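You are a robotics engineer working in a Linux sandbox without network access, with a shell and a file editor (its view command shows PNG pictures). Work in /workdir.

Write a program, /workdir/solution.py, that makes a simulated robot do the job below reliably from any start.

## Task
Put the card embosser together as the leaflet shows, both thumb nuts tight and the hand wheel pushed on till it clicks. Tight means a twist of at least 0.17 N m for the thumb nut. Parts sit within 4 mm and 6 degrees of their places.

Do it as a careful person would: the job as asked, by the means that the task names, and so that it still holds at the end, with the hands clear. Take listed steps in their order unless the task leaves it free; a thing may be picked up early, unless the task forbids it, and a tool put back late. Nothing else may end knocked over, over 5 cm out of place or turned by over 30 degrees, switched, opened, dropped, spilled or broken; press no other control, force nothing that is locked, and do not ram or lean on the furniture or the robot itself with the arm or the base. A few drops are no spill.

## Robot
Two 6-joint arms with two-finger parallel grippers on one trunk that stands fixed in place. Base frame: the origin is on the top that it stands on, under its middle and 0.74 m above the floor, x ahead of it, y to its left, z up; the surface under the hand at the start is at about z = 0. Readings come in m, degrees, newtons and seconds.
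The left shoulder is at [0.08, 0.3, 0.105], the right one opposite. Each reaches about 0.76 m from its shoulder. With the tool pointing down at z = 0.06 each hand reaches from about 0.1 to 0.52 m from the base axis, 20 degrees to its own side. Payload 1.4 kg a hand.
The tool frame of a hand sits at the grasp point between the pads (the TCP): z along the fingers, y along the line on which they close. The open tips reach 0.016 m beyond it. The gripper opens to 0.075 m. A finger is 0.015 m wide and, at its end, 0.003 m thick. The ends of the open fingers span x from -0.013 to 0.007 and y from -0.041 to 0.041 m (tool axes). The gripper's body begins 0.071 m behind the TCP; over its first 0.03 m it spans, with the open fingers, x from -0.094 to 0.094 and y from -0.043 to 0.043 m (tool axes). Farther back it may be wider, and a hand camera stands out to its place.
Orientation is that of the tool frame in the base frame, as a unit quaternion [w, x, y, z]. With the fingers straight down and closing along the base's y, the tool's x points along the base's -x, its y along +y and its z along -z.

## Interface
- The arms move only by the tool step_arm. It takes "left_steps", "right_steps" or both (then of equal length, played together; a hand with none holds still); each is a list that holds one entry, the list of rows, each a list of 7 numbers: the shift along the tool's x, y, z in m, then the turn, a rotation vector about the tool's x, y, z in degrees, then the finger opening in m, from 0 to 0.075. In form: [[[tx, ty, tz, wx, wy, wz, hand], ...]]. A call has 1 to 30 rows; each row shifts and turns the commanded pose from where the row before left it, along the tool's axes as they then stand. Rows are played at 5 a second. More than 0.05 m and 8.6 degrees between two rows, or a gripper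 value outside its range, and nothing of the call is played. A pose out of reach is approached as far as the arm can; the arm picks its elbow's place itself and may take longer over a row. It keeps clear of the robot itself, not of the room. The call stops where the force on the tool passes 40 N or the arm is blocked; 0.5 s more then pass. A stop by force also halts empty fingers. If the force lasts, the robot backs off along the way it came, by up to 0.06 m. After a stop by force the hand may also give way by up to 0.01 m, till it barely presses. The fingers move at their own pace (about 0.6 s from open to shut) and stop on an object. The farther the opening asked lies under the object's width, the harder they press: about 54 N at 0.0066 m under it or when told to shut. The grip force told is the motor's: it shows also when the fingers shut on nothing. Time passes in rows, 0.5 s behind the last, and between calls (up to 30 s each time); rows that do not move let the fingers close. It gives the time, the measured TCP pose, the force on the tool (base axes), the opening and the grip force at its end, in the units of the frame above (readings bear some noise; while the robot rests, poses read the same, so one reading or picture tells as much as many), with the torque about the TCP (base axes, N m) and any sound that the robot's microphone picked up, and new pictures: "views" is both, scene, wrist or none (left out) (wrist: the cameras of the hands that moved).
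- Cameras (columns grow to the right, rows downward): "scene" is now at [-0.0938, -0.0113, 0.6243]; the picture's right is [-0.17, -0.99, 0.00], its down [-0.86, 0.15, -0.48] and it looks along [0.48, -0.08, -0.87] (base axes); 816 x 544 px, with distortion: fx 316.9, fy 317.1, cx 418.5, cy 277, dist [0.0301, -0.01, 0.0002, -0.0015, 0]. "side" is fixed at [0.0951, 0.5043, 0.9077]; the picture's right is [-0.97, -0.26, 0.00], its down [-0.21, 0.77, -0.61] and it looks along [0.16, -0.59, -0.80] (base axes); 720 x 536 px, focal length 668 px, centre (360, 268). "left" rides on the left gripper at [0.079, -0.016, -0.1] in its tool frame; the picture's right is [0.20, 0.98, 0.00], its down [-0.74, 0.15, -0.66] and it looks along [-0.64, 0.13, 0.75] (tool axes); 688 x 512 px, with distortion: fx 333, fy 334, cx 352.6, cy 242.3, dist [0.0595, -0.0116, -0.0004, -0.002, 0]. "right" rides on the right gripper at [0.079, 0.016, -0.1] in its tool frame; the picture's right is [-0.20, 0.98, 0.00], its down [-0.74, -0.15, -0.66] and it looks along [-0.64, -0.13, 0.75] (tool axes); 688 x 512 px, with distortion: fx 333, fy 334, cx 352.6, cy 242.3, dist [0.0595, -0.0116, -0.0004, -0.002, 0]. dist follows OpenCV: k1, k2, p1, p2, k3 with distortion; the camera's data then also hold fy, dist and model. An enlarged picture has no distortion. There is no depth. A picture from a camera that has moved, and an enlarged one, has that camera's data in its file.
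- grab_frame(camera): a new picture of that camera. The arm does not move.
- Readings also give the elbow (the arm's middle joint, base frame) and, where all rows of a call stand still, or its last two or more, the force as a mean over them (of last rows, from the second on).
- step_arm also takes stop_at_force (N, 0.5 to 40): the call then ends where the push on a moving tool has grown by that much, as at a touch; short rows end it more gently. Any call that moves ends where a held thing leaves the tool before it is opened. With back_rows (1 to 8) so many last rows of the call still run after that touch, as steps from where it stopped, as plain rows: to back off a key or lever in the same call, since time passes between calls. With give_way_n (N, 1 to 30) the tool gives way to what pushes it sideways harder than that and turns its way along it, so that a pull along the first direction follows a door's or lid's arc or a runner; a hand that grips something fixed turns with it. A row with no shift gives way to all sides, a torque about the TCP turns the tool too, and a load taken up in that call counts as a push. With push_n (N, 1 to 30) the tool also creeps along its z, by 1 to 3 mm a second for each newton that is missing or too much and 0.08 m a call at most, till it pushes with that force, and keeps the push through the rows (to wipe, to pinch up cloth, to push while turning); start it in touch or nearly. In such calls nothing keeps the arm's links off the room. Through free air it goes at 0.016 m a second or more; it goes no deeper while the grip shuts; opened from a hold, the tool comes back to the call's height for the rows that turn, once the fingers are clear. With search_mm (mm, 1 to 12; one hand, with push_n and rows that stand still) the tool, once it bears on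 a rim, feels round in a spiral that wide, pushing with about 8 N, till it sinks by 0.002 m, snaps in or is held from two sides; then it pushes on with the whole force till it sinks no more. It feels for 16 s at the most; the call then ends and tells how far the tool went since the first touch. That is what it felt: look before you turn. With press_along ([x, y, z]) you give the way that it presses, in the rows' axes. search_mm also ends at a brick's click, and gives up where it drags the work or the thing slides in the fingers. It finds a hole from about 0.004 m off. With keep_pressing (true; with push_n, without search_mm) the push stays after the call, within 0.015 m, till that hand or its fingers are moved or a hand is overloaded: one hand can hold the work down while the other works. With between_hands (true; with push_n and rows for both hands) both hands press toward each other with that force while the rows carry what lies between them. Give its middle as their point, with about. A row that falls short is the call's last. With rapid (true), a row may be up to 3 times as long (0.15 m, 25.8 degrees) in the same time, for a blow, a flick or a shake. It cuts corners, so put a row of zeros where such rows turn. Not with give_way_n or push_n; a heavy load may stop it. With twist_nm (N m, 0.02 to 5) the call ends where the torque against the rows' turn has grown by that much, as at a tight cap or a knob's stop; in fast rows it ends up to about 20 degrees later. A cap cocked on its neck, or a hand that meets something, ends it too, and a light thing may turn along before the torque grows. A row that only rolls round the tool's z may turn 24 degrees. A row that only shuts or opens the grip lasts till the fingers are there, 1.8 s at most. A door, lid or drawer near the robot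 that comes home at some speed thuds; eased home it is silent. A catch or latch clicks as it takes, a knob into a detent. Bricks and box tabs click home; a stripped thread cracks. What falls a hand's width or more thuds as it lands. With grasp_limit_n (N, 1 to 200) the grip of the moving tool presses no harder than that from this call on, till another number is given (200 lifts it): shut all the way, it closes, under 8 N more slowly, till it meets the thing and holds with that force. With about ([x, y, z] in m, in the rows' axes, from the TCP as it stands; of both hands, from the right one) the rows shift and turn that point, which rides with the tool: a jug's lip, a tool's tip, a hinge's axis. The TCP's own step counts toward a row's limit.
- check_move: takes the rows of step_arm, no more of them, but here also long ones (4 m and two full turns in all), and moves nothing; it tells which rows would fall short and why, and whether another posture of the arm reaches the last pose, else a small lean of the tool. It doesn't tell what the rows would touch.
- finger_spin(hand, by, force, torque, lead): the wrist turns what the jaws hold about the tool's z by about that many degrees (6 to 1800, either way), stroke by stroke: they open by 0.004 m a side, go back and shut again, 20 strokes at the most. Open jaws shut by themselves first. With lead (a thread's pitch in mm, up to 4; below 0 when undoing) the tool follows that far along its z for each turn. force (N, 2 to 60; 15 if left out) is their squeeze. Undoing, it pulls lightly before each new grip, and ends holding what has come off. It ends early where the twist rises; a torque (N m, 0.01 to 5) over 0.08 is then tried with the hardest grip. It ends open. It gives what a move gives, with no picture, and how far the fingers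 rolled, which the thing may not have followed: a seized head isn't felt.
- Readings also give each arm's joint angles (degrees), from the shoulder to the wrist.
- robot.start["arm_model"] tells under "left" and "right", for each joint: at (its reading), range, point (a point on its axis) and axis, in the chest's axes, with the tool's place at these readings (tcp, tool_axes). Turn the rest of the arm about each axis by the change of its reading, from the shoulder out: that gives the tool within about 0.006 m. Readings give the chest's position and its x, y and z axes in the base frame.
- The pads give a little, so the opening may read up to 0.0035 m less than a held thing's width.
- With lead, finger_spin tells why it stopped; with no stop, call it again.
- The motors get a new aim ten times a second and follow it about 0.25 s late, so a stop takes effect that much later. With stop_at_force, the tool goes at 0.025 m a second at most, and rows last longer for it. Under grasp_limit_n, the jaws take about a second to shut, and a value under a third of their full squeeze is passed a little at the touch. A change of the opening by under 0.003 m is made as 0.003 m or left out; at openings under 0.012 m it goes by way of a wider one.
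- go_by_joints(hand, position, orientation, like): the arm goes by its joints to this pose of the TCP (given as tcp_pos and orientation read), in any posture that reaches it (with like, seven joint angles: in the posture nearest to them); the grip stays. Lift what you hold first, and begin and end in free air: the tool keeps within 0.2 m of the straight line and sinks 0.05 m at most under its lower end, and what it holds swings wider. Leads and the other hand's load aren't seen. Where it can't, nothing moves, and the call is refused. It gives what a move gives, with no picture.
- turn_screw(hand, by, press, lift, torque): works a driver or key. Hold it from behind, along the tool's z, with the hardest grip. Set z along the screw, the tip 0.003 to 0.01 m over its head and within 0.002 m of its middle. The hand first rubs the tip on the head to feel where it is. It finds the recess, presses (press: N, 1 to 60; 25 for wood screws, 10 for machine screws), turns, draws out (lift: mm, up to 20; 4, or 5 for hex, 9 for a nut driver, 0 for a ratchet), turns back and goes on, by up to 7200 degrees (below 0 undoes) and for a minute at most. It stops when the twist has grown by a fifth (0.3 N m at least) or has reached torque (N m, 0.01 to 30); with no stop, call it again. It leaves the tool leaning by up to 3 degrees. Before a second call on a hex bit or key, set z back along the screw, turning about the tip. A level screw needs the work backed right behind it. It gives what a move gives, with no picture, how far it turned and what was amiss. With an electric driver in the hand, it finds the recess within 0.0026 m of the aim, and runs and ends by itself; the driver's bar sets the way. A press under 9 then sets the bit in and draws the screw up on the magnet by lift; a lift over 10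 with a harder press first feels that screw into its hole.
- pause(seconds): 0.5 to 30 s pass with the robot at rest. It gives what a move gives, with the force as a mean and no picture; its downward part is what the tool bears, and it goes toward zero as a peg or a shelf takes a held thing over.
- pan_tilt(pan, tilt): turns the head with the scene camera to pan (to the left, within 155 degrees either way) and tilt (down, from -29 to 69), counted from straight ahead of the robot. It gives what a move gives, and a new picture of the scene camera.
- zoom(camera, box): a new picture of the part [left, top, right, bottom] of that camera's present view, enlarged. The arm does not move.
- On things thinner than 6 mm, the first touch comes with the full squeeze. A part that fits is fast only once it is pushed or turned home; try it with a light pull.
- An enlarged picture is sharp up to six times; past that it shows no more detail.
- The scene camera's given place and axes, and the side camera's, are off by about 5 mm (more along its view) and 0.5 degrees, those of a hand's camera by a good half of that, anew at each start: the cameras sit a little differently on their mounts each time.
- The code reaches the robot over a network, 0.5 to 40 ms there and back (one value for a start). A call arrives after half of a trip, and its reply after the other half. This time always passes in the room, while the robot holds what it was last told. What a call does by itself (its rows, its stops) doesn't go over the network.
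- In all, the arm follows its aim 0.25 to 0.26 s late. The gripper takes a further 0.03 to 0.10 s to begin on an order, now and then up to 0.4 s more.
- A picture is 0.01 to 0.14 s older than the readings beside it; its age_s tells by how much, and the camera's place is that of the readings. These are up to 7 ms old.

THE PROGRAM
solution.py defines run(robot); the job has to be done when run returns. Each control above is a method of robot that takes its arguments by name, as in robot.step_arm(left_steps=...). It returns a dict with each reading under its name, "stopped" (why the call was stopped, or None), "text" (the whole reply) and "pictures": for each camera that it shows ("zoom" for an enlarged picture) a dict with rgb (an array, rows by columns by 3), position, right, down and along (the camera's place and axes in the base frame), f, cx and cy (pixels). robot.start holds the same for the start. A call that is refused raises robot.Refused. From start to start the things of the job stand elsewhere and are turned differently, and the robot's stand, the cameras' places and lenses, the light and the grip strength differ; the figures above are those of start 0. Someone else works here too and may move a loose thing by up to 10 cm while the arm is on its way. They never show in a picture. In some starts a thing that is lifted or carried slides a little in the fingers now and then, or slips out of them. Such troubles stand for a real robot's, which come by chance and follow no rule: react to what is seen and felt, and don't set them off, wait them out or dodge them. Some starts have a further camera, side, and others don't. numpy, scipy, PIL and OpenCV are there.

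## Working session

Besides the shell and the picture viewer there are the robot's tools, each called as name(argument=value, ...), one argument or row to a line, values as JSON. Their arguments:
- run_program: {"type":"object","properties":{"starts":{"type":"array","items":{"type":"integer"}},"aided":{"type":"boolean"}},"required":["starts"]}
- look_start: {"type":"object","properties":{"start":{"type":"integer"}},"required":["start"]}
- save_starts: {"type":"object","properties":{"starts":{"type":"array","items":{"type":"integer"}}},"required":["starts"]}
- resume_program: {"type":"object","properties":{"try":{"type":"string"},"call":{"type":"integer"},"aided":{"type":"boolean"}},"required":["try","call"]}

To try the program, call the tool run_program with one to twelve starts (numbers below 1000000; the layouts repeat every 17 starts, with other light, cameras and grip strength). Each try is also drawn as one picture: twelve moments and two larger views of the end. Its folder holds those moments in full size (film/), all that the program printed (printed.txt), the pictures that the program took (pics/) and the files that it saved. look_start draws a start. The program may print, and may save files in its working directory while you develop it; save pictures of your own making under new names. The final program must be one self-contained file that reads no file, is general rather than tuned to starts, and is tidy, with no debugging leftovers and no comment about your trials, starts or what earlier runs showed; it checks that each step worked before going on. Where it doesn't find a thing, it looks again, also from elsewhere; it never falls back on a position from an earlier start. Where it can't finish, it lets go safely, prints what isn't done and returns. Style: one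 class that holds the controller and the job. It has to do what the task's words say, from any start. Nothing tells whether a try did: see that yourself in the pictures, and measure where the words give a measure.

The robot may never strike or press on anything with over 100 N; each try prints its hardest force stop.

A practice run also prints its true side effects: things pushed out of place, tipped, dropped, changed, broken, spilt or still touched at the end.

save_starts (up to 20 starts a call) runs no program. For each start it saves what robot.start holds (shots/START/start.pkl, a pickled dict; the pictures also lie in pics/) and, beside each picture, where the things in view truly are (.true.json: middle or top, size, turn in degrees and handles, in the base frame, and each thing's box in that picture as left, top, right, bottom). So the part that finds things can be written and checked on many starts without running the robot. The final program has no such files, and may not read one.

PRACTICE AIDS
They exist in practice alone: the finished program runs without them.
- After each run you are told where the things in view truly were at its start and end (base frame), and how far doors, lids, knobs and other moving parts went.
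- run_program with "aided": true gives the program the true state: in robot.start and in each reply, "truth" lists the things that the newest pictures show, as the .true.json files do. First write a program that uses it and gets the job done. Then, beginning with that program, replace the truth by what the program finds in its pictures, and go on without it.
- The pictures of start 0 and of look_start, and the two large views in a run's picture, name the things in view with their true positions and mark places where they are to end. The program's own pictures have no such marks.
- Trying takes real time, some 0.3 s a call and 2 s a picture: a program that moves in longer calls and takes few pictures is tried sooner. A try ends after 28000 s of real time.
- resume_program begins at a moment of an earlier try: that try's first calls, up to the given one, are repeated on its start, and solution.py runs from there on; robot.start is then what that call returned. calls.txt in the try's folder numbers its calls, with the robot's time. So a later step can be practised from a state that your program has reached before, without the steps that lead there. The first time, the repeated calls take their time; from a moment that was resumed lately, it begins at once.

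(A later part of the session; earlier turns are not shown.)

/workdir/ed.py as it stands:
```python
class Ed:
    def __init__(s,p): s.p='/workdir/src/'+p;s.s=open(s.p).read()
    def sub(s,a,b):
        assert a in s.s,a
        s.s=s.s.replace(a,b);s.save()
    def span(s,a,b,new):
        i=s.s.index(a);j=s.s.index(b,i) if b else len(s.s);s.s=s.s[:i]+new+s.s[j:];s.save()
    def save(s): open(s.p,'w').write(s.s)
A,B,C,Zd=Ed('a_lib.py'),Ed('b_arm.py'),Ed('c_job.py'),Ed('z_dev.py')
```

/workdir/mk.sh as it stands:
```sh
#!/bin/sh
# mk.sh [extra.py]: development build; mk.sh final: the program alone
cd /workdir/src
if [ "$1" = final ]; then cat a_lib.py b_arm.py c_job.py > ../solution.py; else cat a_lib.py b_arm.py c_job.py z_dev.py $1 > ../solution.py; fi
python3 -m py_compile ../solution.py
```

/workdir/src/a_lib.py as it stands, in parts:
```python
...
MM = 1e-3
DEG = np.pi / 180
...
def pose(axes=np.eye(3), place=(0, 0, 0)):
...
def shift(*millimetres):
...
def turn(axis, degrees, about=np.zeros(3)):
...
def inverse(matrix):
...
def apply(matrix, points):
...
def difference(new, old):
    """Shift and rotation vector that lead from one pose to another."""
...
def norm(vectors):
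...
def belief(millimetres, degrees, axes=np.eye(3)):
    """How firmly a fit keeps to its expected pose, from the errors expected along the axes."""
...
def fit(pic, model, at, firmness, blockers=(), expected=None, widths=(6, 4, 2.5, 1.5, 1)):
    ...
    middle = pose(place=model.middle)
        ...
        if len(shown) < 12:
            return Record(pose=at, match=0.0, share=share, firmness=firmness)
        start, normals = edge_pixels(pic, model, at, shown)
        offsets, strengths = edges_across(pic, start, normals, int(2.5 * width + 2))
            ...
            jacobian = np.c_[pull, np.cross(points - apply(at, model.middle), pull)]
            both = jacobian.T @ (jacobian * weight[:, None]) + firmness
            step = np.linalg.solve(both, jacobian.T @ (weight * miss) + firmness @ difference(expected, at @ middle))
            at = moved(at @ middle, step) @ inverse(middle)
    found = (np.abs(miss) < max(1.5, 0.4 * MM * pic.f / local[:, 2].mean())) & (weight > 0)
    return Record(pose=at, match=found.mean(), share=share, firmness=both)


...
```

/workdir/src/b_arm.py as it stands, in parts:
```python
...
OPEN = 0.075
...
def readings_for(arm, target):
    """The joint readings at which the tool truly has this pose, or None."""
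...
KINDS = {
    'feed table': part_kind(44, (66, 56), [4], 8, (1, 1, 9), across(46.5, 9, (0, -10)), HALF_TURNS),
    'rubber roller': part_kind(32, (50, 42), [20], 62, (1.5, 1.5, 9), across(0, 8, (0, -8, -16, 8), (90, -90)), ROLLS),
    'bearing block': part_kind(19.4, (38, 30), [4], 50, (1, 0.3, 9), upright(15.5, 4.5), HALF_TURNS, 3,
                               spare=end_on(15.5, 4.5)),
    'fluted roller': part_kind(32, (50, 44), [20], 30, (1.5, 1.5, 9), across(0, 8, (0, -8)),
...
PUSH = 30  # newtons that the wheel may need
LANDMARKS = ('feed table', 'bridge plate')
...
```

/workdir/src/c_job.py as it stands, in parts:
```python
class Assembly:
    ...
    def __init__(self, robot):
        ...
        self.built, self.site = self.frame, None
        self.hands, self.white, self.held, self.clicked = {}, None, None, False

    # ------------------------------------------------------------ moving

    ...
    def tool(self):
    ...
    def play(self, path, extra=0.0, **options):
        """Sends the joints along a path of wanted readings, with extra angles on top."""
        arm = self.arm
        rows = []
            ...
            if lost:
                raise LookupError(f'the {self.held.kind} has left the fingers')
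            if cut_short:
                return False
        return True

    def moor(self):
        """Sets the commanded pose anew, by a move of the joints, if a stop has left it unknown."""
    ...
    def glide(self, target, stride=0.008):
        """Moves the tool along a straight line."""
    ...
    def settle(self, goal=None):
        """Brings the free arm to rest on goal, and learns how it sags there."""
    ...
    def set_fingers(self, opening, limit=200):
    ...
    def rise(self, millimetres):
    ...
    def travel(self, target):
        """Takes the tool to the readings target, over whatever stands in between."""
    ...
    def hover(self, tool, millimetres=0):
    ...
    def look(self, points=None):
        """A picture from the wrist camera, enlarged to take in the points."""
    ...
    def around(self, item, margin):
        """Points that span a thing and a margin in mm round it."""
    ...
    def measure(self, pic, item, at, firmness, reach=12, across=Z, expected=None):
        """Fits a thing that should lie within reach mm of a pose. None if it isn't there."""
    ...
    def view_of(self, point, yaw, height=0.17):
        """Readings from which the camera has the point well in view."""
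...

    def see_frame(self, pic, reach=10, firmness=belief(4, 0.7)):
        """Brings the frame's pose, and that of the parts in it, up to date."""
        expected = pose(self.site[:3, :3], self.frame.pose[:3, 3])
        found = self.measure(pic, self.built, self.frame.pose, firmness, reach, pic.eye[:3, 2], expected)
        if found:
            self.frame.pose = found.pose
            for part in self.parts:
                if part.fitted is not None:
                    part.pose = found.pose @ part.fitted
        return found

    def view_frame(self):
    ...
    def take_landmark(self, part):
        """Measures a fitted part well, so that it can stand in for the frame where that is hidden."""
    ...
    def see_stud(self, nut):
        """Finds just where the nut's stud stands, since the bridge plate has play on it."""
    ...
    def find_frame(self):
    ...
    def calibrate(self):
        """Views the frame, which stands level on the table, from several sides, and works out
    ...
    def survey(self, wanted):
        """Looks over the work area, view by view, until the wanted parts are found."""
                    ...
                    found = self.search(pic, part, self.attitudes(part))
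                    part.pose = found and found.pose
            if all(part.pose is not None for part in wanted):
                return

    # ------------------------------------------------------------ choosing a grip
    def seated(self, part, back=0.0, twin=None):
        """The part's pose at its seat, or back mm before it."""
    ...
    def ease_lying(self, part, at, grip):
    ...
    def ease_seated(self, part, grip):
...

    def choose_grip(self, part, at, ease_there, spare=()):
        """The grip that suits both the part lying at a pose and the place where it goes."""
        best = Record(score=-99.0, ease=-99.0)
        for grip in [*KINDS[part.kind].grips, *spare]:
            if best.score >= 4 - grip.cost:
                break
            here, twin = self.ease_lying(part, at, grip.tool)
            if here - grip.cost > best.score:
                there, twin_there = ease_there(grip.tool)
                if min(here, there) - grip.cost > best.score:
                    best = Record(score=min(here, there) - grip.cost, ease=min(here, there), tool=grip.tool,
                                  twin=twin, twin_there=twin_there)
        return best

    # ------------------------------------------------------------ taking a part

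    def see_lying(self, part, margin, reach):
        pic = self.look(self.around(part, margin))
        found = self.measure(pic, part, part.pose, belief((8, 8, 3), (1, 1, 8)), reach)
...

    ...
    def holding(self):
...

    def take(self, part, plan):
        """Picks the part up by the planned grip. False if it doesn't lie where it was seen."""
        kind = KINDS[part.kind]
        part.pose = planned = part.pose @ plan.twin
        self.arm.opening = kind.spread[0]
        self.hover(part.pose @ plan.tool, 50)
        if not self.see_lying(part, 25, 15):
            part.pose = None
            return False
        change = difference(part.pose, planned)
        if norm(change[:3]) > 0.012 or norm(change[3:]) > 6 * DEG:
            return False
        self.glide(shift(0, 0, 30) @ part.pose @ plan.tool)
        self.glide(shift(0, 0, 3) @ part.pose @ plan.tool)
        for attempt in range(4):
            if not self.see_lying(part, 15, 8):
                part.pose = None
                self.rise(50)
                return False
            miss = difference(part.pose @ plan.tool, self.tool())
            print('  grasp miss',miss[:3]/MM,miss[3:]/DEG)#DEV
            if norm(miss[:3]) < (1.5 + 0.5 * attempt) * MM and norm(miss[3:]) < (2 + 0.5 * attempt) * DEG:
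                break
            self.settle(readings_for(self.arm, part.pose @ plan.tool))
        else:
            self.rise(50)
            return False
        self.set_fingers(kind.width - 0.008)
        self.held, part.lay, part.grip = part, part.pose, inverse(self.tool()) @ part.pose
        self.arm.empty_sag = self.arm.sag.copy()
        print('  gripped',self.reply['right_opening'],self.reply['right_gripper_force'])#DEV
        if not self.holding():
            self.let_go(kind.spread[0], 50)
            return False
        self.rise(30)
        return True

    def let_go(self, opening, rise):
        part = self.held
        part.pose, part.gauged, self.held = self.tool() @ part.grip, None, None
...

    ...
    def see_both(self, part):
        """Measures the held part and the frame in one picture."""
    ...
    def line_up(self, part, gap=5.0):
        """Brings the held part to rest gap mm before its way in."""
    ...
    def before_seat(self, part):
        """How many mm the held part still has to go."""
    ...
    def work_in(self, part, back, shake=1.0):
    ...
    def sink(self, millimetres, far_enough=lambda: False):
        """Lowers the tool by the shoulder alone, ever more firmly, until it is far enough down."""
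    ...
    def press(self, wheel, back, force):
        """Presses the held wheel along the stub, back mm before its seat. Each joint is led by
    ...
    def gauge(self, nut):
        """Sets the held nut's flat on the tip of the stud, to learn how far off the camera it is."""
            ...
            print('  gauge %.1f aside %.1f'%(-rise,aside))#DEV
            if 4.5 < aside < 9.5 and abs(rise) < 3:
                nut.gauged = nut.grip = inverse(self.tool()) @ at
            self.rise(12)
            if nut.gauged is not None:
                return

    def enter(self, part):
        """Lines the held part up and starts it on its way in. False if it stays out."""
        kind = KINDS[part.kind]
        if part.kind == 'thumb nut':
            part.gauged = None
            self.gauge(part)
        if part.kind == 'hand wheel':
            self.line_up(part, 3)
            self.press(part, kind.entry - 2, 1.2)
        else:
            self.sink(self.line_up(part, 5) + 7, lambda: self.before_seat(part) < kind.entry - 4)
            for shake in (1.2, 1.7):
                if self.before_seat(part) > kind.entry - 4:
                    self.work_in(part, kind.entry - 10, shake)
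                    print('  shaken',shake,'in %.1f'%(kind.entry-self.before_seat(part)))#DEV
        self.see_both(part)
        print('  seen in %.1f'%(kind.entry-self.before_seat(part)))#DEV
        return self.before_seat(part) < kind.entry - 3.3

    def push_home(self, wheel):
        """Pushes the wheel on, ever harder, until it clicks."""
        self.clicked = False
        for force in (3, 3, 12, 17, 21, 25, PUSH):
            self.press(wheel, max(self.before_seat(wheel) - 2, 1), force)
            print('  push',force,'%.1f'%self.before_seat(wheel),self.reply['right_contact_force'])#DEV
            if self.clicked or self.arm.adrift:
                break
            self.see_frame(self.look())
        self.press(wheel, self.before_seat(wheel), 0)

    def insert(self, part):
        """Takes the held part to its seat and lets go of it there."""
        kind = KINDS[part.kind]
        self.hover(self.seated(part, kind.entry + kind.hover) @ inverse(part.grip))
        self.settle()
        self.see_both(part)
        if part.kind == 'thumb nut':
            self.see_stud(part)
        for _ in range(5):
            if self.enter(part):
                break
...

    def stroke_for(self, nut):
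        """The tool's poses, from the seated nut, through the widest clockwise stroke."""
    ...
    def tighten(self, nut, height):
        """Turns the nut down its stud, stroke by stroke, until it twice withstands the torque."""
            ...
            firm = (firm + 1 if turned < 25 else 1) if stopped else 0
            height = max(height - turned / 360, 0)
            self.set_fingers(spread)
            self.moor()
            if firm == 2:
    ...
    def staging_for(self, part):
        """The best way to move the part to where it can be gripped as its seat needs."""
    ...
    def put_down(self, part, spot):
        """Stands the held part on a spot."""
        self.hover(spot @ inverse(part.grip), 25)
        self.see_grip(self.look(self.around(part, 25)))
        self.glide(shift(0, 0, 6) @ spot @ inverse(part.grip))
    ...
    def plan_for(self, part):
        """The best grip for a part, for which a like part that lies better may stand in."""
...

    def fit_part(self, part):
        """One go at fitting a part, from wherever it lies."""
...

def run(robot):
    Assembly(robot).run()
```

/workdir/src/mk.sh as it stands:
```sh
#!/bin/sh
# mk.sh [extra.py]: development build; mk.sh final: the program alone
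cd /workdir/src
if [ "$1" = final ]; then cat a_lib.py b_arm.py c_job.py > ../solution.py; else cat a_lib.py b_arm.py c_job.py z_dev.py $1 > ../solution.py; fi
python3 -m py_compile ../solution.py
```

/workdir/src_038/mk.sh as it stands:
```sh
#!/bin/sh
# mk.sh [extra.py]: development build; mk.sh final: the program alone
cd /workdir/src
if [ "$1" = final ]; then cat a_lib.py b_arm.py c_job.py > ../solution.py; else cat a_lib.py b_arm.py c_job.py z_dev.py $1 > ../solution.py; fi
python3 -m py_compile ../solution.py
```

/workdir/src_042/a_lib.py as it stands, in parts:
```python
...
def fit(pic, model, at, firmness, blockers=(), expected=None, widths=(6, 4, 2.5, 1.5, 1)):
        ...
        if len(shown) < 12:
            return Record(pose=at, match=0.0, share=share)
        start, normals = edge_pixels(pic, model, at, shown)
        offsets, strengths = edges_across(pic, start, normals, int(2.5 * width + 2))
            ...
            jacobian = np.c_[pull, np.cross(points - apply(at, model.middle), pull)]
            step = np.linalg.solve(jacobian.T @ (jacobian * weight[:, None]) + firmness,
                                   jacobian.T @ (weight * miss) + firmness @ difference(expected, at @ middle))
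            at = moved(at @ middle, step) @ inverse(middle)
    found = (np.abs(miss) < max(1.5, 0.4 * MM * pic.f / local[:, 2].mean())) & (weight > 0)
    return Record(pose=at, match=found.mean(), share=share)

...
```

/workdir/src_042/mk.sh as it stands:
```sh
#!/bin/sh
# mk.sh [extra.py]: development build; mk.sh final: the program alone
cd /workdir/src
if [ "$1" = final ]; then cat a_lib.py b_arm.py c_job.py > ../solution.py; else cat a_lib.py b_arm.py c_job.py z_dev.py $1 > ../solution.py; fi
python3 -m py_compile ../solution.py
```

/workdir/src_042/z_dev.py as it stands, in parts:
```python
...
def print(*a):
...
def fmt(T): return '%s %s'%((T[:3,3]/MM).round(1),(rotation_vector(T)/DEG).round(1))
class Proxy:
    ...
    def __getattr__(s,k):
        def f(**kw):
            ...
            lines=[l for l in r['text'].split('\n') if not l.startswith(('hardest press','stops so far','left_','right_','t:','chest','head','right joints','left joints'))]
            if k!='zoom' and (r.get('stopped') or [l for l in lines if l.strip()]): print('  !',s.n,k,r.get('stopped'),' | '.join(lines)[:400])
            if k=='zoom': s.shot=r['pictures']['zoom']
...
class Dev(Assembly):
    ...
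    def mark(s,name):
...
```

```bash
cd /workdir && python3 - <<'E'
from ed import *
A.sub("""            return Record(pose=at, match=0.0, share=share, firmness=firmness)
""","""            return Record(pose=at, match=0.0, share=share)
""")
A.sub("""            both = jacobian.T @ (jacobian * weight[:, None]) + firmness
            step = np.linalg.solve(both, jacobian.T @ (weight * miss) + firmness @ difference(expected, at @ middle))
""","""            step = np.linalg.solve(jacobian.T @ (jacobian * weight[:, None]) + firmness,
                                   jacobian.T @ (weight * miss) + firmness @ difference(expected, at @ middle))
""")
A.sub("return Record(pose=at, match=found.mean(), share=share, firmness=both)","return Record(pose=at, match=found.mean(), share=share)")

C.sub("""        self.hands, self.white, self.held, self.clicked = {}, None, None, False
""","""        self.hands, self.white, self.held, self.clicked = {}, None, None, False
        self.mishaps = {kind: [] for kind in KINDS}
""")
C.sub('''        """Sends the joints along a path of wanted readings, with extra angles on top."""''',
'''        """Sends the joints along a path of wanted readings, with extra angles on top.
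        False if the torque or the arm's reach has ended it early."""''')
C.sub("""                raise LookupError(f'the {self.held.kind} has left the fingers')
""","""                raise LookupError(f'the {self.held.kind} has left the fingers')
            if self.reply['stopped'] and 'twist_nm' not in options:
                raise RuntimeError('the arm has run into something')
""")
C.sub("""    def see_frame(self, pic, reach=10, firmness=belief(4, 0.7)):
        \"\"\"Brings the frame's pose, and that of the parts in it, up to date.\"\"\"
        expected = pose(self.site[:3, :3], self.frame.pose[:3, 3])
        found = self.measure(pic, self.built, self.frame.pose, firmness, reach, pic.eye[:3, 2], expected)
""","""    def see_frame(self, pic, reach=10, firmness=belief(3, 0.7)):
        \"\"\"Brings the frame's pose, and that of the parts in it, up to date.\"\"\"
        found = self.measure(pic, self.built, self.frame.pose, firmness, reach, pic.eye[:3, 2], self.site)
""")
C.span("    def choose_grip(","    # ------------------------------------------------------------ taking a part",'''    def choose_grip(self, part, at, ease_there, spare=()):
        """The grip that suits both the part lying at a pose and the place where it goes.
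        Grips like those that have failed count less."""
        best = Record(score=-99.0, ease=-99.0)
        for grip in [*KINDS[part.kind].grips, *spare]:
            cost = grip.cost + 2 * sum(norm(difference(grip.tool, failed)[3:]) < 7 * DEG
                                       for failed in self.mishaps[part.kind])
            if best.score >= 4 - cost:
                continue
            here, twin = self.ease_lying(part, at, grip.tool)
            if here - cost > best.score:
                there, twin_there = ease_there(grip.tool)
                if min(here, there) - cost > best.score:
                    best = Record(score=min(here, there) - cost, ease=min(here, there), tool=grip.tool,
                                  twin=twin, twin_there=twin_there)
        return best

''')
C.span("    def take(self, part, plan):","    def let_go(",'''    def take(self, part, plan):
        """Grips the part as planned. False if it doesn't lie where it was seen."""
        kind = KINDS[part.kind]
        part.pose = planned = part.pose @ plan.twin
        self.attempt = plan.tool
        self.arm.opening = kind.spread[0]
        self.hover(part.pose @ plan.tool, 50)
        if not self.see_lying(part, 25, 15):
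            return False
        change = difference(part.pose, planned)
        if norm(change[:3]) > 0.012 or norm(change[3:]) > 6 * DEG:
            return False
        self.glide(shift(0, 0, 30) @ part.pose @ plan.tool)
        self.glide(shift(0, 0, 3) @ part.pose @ plan.tool)
        for attempt in range(4):
            if not self.see_lying(part, 15, 8):
                self.rise(50)
                return False
            miss = difference(part.pose @ plan.tool, self.tool())
            print('  grasp miss',miss[:3]/MM,miss[3:]/DEG)#DEV
            if norm(miss[:3]) < (1.5 + 0.5 * attempt) * MM and norm(miss[3:]) < (2 + 0.5 * attempt) * DEG:
                break
            self.settle(readings_for(self.arm, part.pose @ plan.tool))
        else:
            raise RuntimeError(f"the fingers don't get to the {part.kind}")
        self.set_fingers(kind.width - 0.008)
        self.held, part.lay, part.grip = part, part.pose, inverse(self.tool()) @ part.pose
        self.arm.empty_sag = self.arm.sag.copy()
        print('  gripped',self.reply['right_opening'],self.reply['right_gripper_force'])#DEV
        if not self.holding():
            self.let_go(kind.spread[0], 50)
            raise RuntimeError(f"the {part.kind} isn't between the fingers")
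        return True

''')
C.sub("""        if found:
            part.pose = found.pose
        return found

    def see_grip""","""        part.pose = found and found.pose
        return found

    def see_grip""")
C.sub("""            if 4.5 < aside < 9.5 and abs(rise) < 3:
                nut.gauged = nut.grip = inverse(self.tool()) @ at
            self.rise(12)
            if nut.gauged is not None:
                return
""","""            if 4.5 < aside < 11 and abs(rise) < 6:
                nut.gauged = nut.grip = inverse(self.tool()) @ at
            self.rise(12)
            if nut.gauged is not None:
                return
        raise RuntimeError("the thumb nut doesn't meet its stud")
""")
C.span("    def enter(self, part):","    def stroke_for(",'''    def enter(self, part):
        """Lines the held part up and starts it on its way in. False if it stays out."""
        kind = KINDS[part.kind]
        if part.kind == 'thumb nut':
            part.gauged = None
            self.gauge(part)
        if part.kind == 'hand wheel':
            self.line_up(part, 3)
            self.press(part, kind.entry - 2, 1.2)
        else:
            self.sink(self.line_up(part, 5) + 7, lambda: self.before_seat(part) < kind.entry - 4)
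            for shake in (1.2, 1.7):
                if self.before_seat(part) > kind.entry - 4:
                    self.work_in(part, kind.entry - 10, shake)
                    print('  shaken',shake,'in %.1f'%(kind.entry-self.before_seat(part)))#DEV
        self.see_both(part)
        print('  seen in %.1f'%(kind.entry-self.before_seat(part)))#DEV
        return self.before_seat(part) < kind.entry - 3.3

    def lower_in(self, part):
        """Works the entered part down. False unless it gets far enough to be let go."""
        kind = KINDS[part.kind]
        self.work_in(part, kind.short or -4)
        print('  down %.1f'%self.before_seat(part),self.reply['right_contact_force'])#DEV
        pic = self.look()
        self.see_frame(pic)
        self.see_grip(pic)
        print('  seen down %.1f'%self.before_seat(part))#DEV
        return self.before_seat(part) < kind.entry - max(3.3, kind.entry / 2 - 2.5)

    def push_home(self, wheel):
        """Pushes the wheel on, ever harder, until it clicks, and lets go of it."""
        self.clicked = False
        for force in (3, 3, 12, 17, 21, 25, PUSH):
            self.press(wheel, max(self.before_seat(wheel) - 2, 1), force)
            print('  push',force,'%.1f'%self.before_seat(wheel),self.reply['right_contact_force'])#DEV
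            if self.clicked or self.arm.adrift:
                break
            self.see_frame(self.look())
        self.press(wheel, self.before_seat(wheel), 0)
        self.let_go(KINDS[wheel.kind].spread[1], 70)

    def draw_out(self, part):
        self.moor()
        self.glide(self.seated(part, KINDS[part.kind].entry + 8) @ inverse(part.grip))

    def insert(self, part):
        """Takes the held part to its seat and lets go of it there."""
        kind = KINDS[part.kind]
        self.rise(30)
        self.hover(self.seated(part, kind.entry + kind.hover) @ inverse(part.grip))
        self.settle()
        self.see_both(part)
        if part.kind == 'thumb nut':
            self.see_stud(part)
        for _ in range(5):
            if self.enter(part):
                if part.kind == 'hand wheel':
                    return self.push_home(part)
                if self.lower_in(part):
                    return self.let_go(kind.spread[1], kind.entry + 25)
            self.draw_out(part)
        raise RuntimeError(f"the {part.kind} won't go in")

    def on_its_way(self, part, at):
        """How many mm a part at this pose has to go, or None if it isn't on its way in."""
        kind = KINDS[part.kind]
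        off = apply(inverse(self.frame.pose), at[:3, 3]) - part.seat[:3, 3]
        along = off @ kind.way
        if norm(off - along * kind.way) < 0.003 and -0.003 < along < (kind.entry - 2) * MM:
            return along / MM
        return None

    def inspect(self, part):
        """Finds where a part has got to that was let go in the frame."""
        left, best = part.pose, None
        for view in range(2):
            if view:
                self.arm.opening = OPEN
                self.travel(self.view_of(left[:3, 3], -20, 0.17))
            part.pose = left
            pic = self.look(self.around(part, 50))
            self.see_frame(pic)
            fits = [self.measure(pic, part, at, belief(3, 3), 5)
                    for at in (self.seated(part, 6 if part.kind == 'thumb nut' else 0), left)]
            best = max(filter(None, fits), key=lambda found: found.match + 0.1 * (found is fits[0]), default=None)
            print('  placed',self.robot.n,[f and ('%.2f %.2f'%(f.match,f.share),fmt(inverse(self.seated(part))@f.pose)) for f in fits])#DEV
            if best:
                break
        part.pose = best and best.pose

    def sits(self, part):
        if part.pose is None or (part.kind == 'hand wheel' and not self.clicked):
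            return False
        off = difference(part.pose, self.seated(part))
        return norm(off[:3]) < 0.003 and norm(off[3:]) < 4 * DEG

''')
C.sub("""            height = max(height - turned / 360, 0)
""","""            height = max(height - turned / 360, 0)
            nut.pose = self.seated(nut, height)
""")
C.sub("""        self.rise(30)
        if firm < 2:
            raise RuntimeError("the thumb nut doesn't get tight")
""","""        self.rise(30)
        nut.pose = None if seen is None else self.seated(nut, seen)
        if firm < 2:
            raise RuntimeError("the thumb nut doesn't get tight")
""")
C.sub("""        self.hover(spot @ inverse(part.grip), 25)
""","""        self.rise(30)
        self.hover(spot @ inverse(part.grip), 25)
""")
C.span("    def fit_part(self, part):","def run(robot):",'''    def bring(self, part):
        """Moves a part from where it lies into the frame, or else to where it is easier to grip."""
        plan = self.plan_for(part)
        print('  plan',part.kind,'ease %.1f'%plan.ease,plan.ease>-99 and fmt(plan.tool@turn(Y,180)),fmt(part.pose))#DEV
        staging = self.staging_for(part) if plan.ease < 0 else None
        if staging: print('  stage','%.1f'%staging.ease,staging.ease>-99 and (fmt(staging.plan.tool@turn(Y,180)),fmt(staging.spot)))#DEV
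        if staging and staging.ease > plan.ease + 1:
            if self.take(part, staging.plan):
                self.put_down(part, staging.spot)
        elif plan.ease < -3:
            raise RuntimeError(f'the {part.kind} is out of reach')
        elif self.take(part, plan):
            part.twin = plan.twin_there
            self.insert(part)
            self.inspect(part)

    def push_again(self, wheel):
        """Grips the wheel where it is, on its stub, and pushes it on."""
        plan = self.choose_grip(wheel, wheel.pose, lambda grip: self.ease_seated(wheel, grip))
        wheel.pose, wheel.twin = self.seated(wheel, self.on_its_way(wheel, wheel.pose), np.eye(4)), plan.twin_there
        plan.twin = wheel.twin
        if self.take(wheel, plan):
            self.push_home(wheel)
            self.inspect(wheel)

    def fit_part(self, part):
        """One go at fitting a part, from wherever it lies."""
        def started(kind):
            return part.kind == kind and part.pose is not None and self.on_its_way(part, part.pose) is not None

        if part.pose is None:
            self.survey([part])
        if part.pose is None:
            raise RuntimeError(f"the {part.kind} isn't to be found")
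        if started('hand wheel'):
            self.push_again(part)
        elif not started('thumb nut'):
            self.bring(part)
        if started('thumb nut'):
            self.tighten(part, self.on_its_way(part, part.pose))
        if self.sits(part):
            part.fitted, part.pose = inverse(self.frame.pose) @ self.seated(part), self.seated(part)
            if part.kind in LANDMARKS + ('thumb nut',):
                self.take_landmark(part if part.kind in LANDMARKS else self.parts[7])

    def free_hand(self):
        """Frees the hand after trouble. A part that it still holds goes back to where it lay."""
        part = self.held
        self.moor()
        if part is None:
            self.rise(40)
        elif not self.holding():
            self.let_go(self.arm.opening, 40)
            part.pose = None
        elif self.on_its_way(part, self.tool() @ part.grip) is None:
            self.put_down(part, part.lay)
        elif part.kind == 'hand wheel':
            self.let_go(KINDS[part.kind].spread[1], 70)
        else:
            self.draw_out(part)
            self.put_down(part, part.lay)

    def assemble(self):
        if self.frame.pose is None:#DEV
            self.find_frame()
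            self.calibrate()
            self.survey(self.parts)
        troubled = False
        for part in self.parts:
            for _ in range(10):
                if part.fitted is not None:#DEV
                    break#DEV
                self.mark(part.kind)#DEV
                try:
                    if troubled:
                        self.free_hand()
                    troubled, self.attempt = False, None
                    self.fit_part(part)
                except (LookupError, RuntimeError, self.robot.Refused) as trouble:
                    if type(trouble) not in (LookupError,RuntimeError,self.robot.Refused): raise#DEV
                    print(f'Trying again: {trouble}.')
                    if self.attempt is not None and isinstance(trouble, RuntimeError):
                        self.mishaps[part.kind].append(self.attempt)
                    troubled = True
                if part.fitted is not None:
                    break
            else:
                raise RuntimeError(f"the {part.kind} can't be fitted")

    def run(self):
        self.assemble()
        self.view_frame()


''')
C.sub("self.mishaps = {kind: [] for kind in KINDS}","self.attempt, self.mishaps = None, {kind: [] for kind in KINDS}")
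Zd.sub("if k!='zoom' and (r.get('stopped') or [l for l in lines if l.strip()])","if (r.get('stopped') or [l for l in lines if l.strip() and k!='zoom'])")
E
./mk.sh; grep -n "None hardest" runs/042_start28/log.txt | head -3; sed -n 1,12p runs/042_start28/log.txt | cut -c1-250; grep -c . runs/042_start28/log.txt
```

```text
  moored [ 0.06 -0.01 -0.02 -0.01 -0.03  0.01]
   search 3 frame 1.7s match 0.89 colour 0.98 share 0.99 [387.2 -47.3  14.7] [ 3.6 -3.6 -2. ]
[[ 0.  -0.5  0.   0.2  0.1 -0.1]
 [ 0.1 -0.7  0.7  0.1  0.2 -0.6]
 [-0.7  0.9  0.2 -0.5  0.  -0.2]
 [ 0.5  0.6 -1.  -0.2 -0.2  0.3]
 [ 0.  -0.3  0.6  0.2 -0.2  0.5]]
offset [-0.    0.62  0.49  3.92  0.3  -2.06] mount [ 2.8 -4.9 -2.1] [ 0.  0. -0.] frame [363.9 -64.7  -0.3] [0.  0.  0.1]
   search 16 rubber roller 9.6s match 0.88 colour 0.95 share 0.84 [ 365.1 -318.6   18.6] [-2.1  0.3 -9.9]
   search 16 bridge plate 12.9s match 0.91 colour 1.00 share 1.00 [ 305.7 -262.8   11.9] [-1.1  0.1 -9.5]
   search 16 fluted roller 8.6s match 0.85 colour 1.00 share 1.00 [ 429.7 -329.4   20.2] [-0.4 -0.  -6.6]
   search 16 feed table 1.3s match 0.84 colour 1.00 share 0.68 [ 221.4 -218.5    2.9] [-0.7  0.2 -9.3]
242
```

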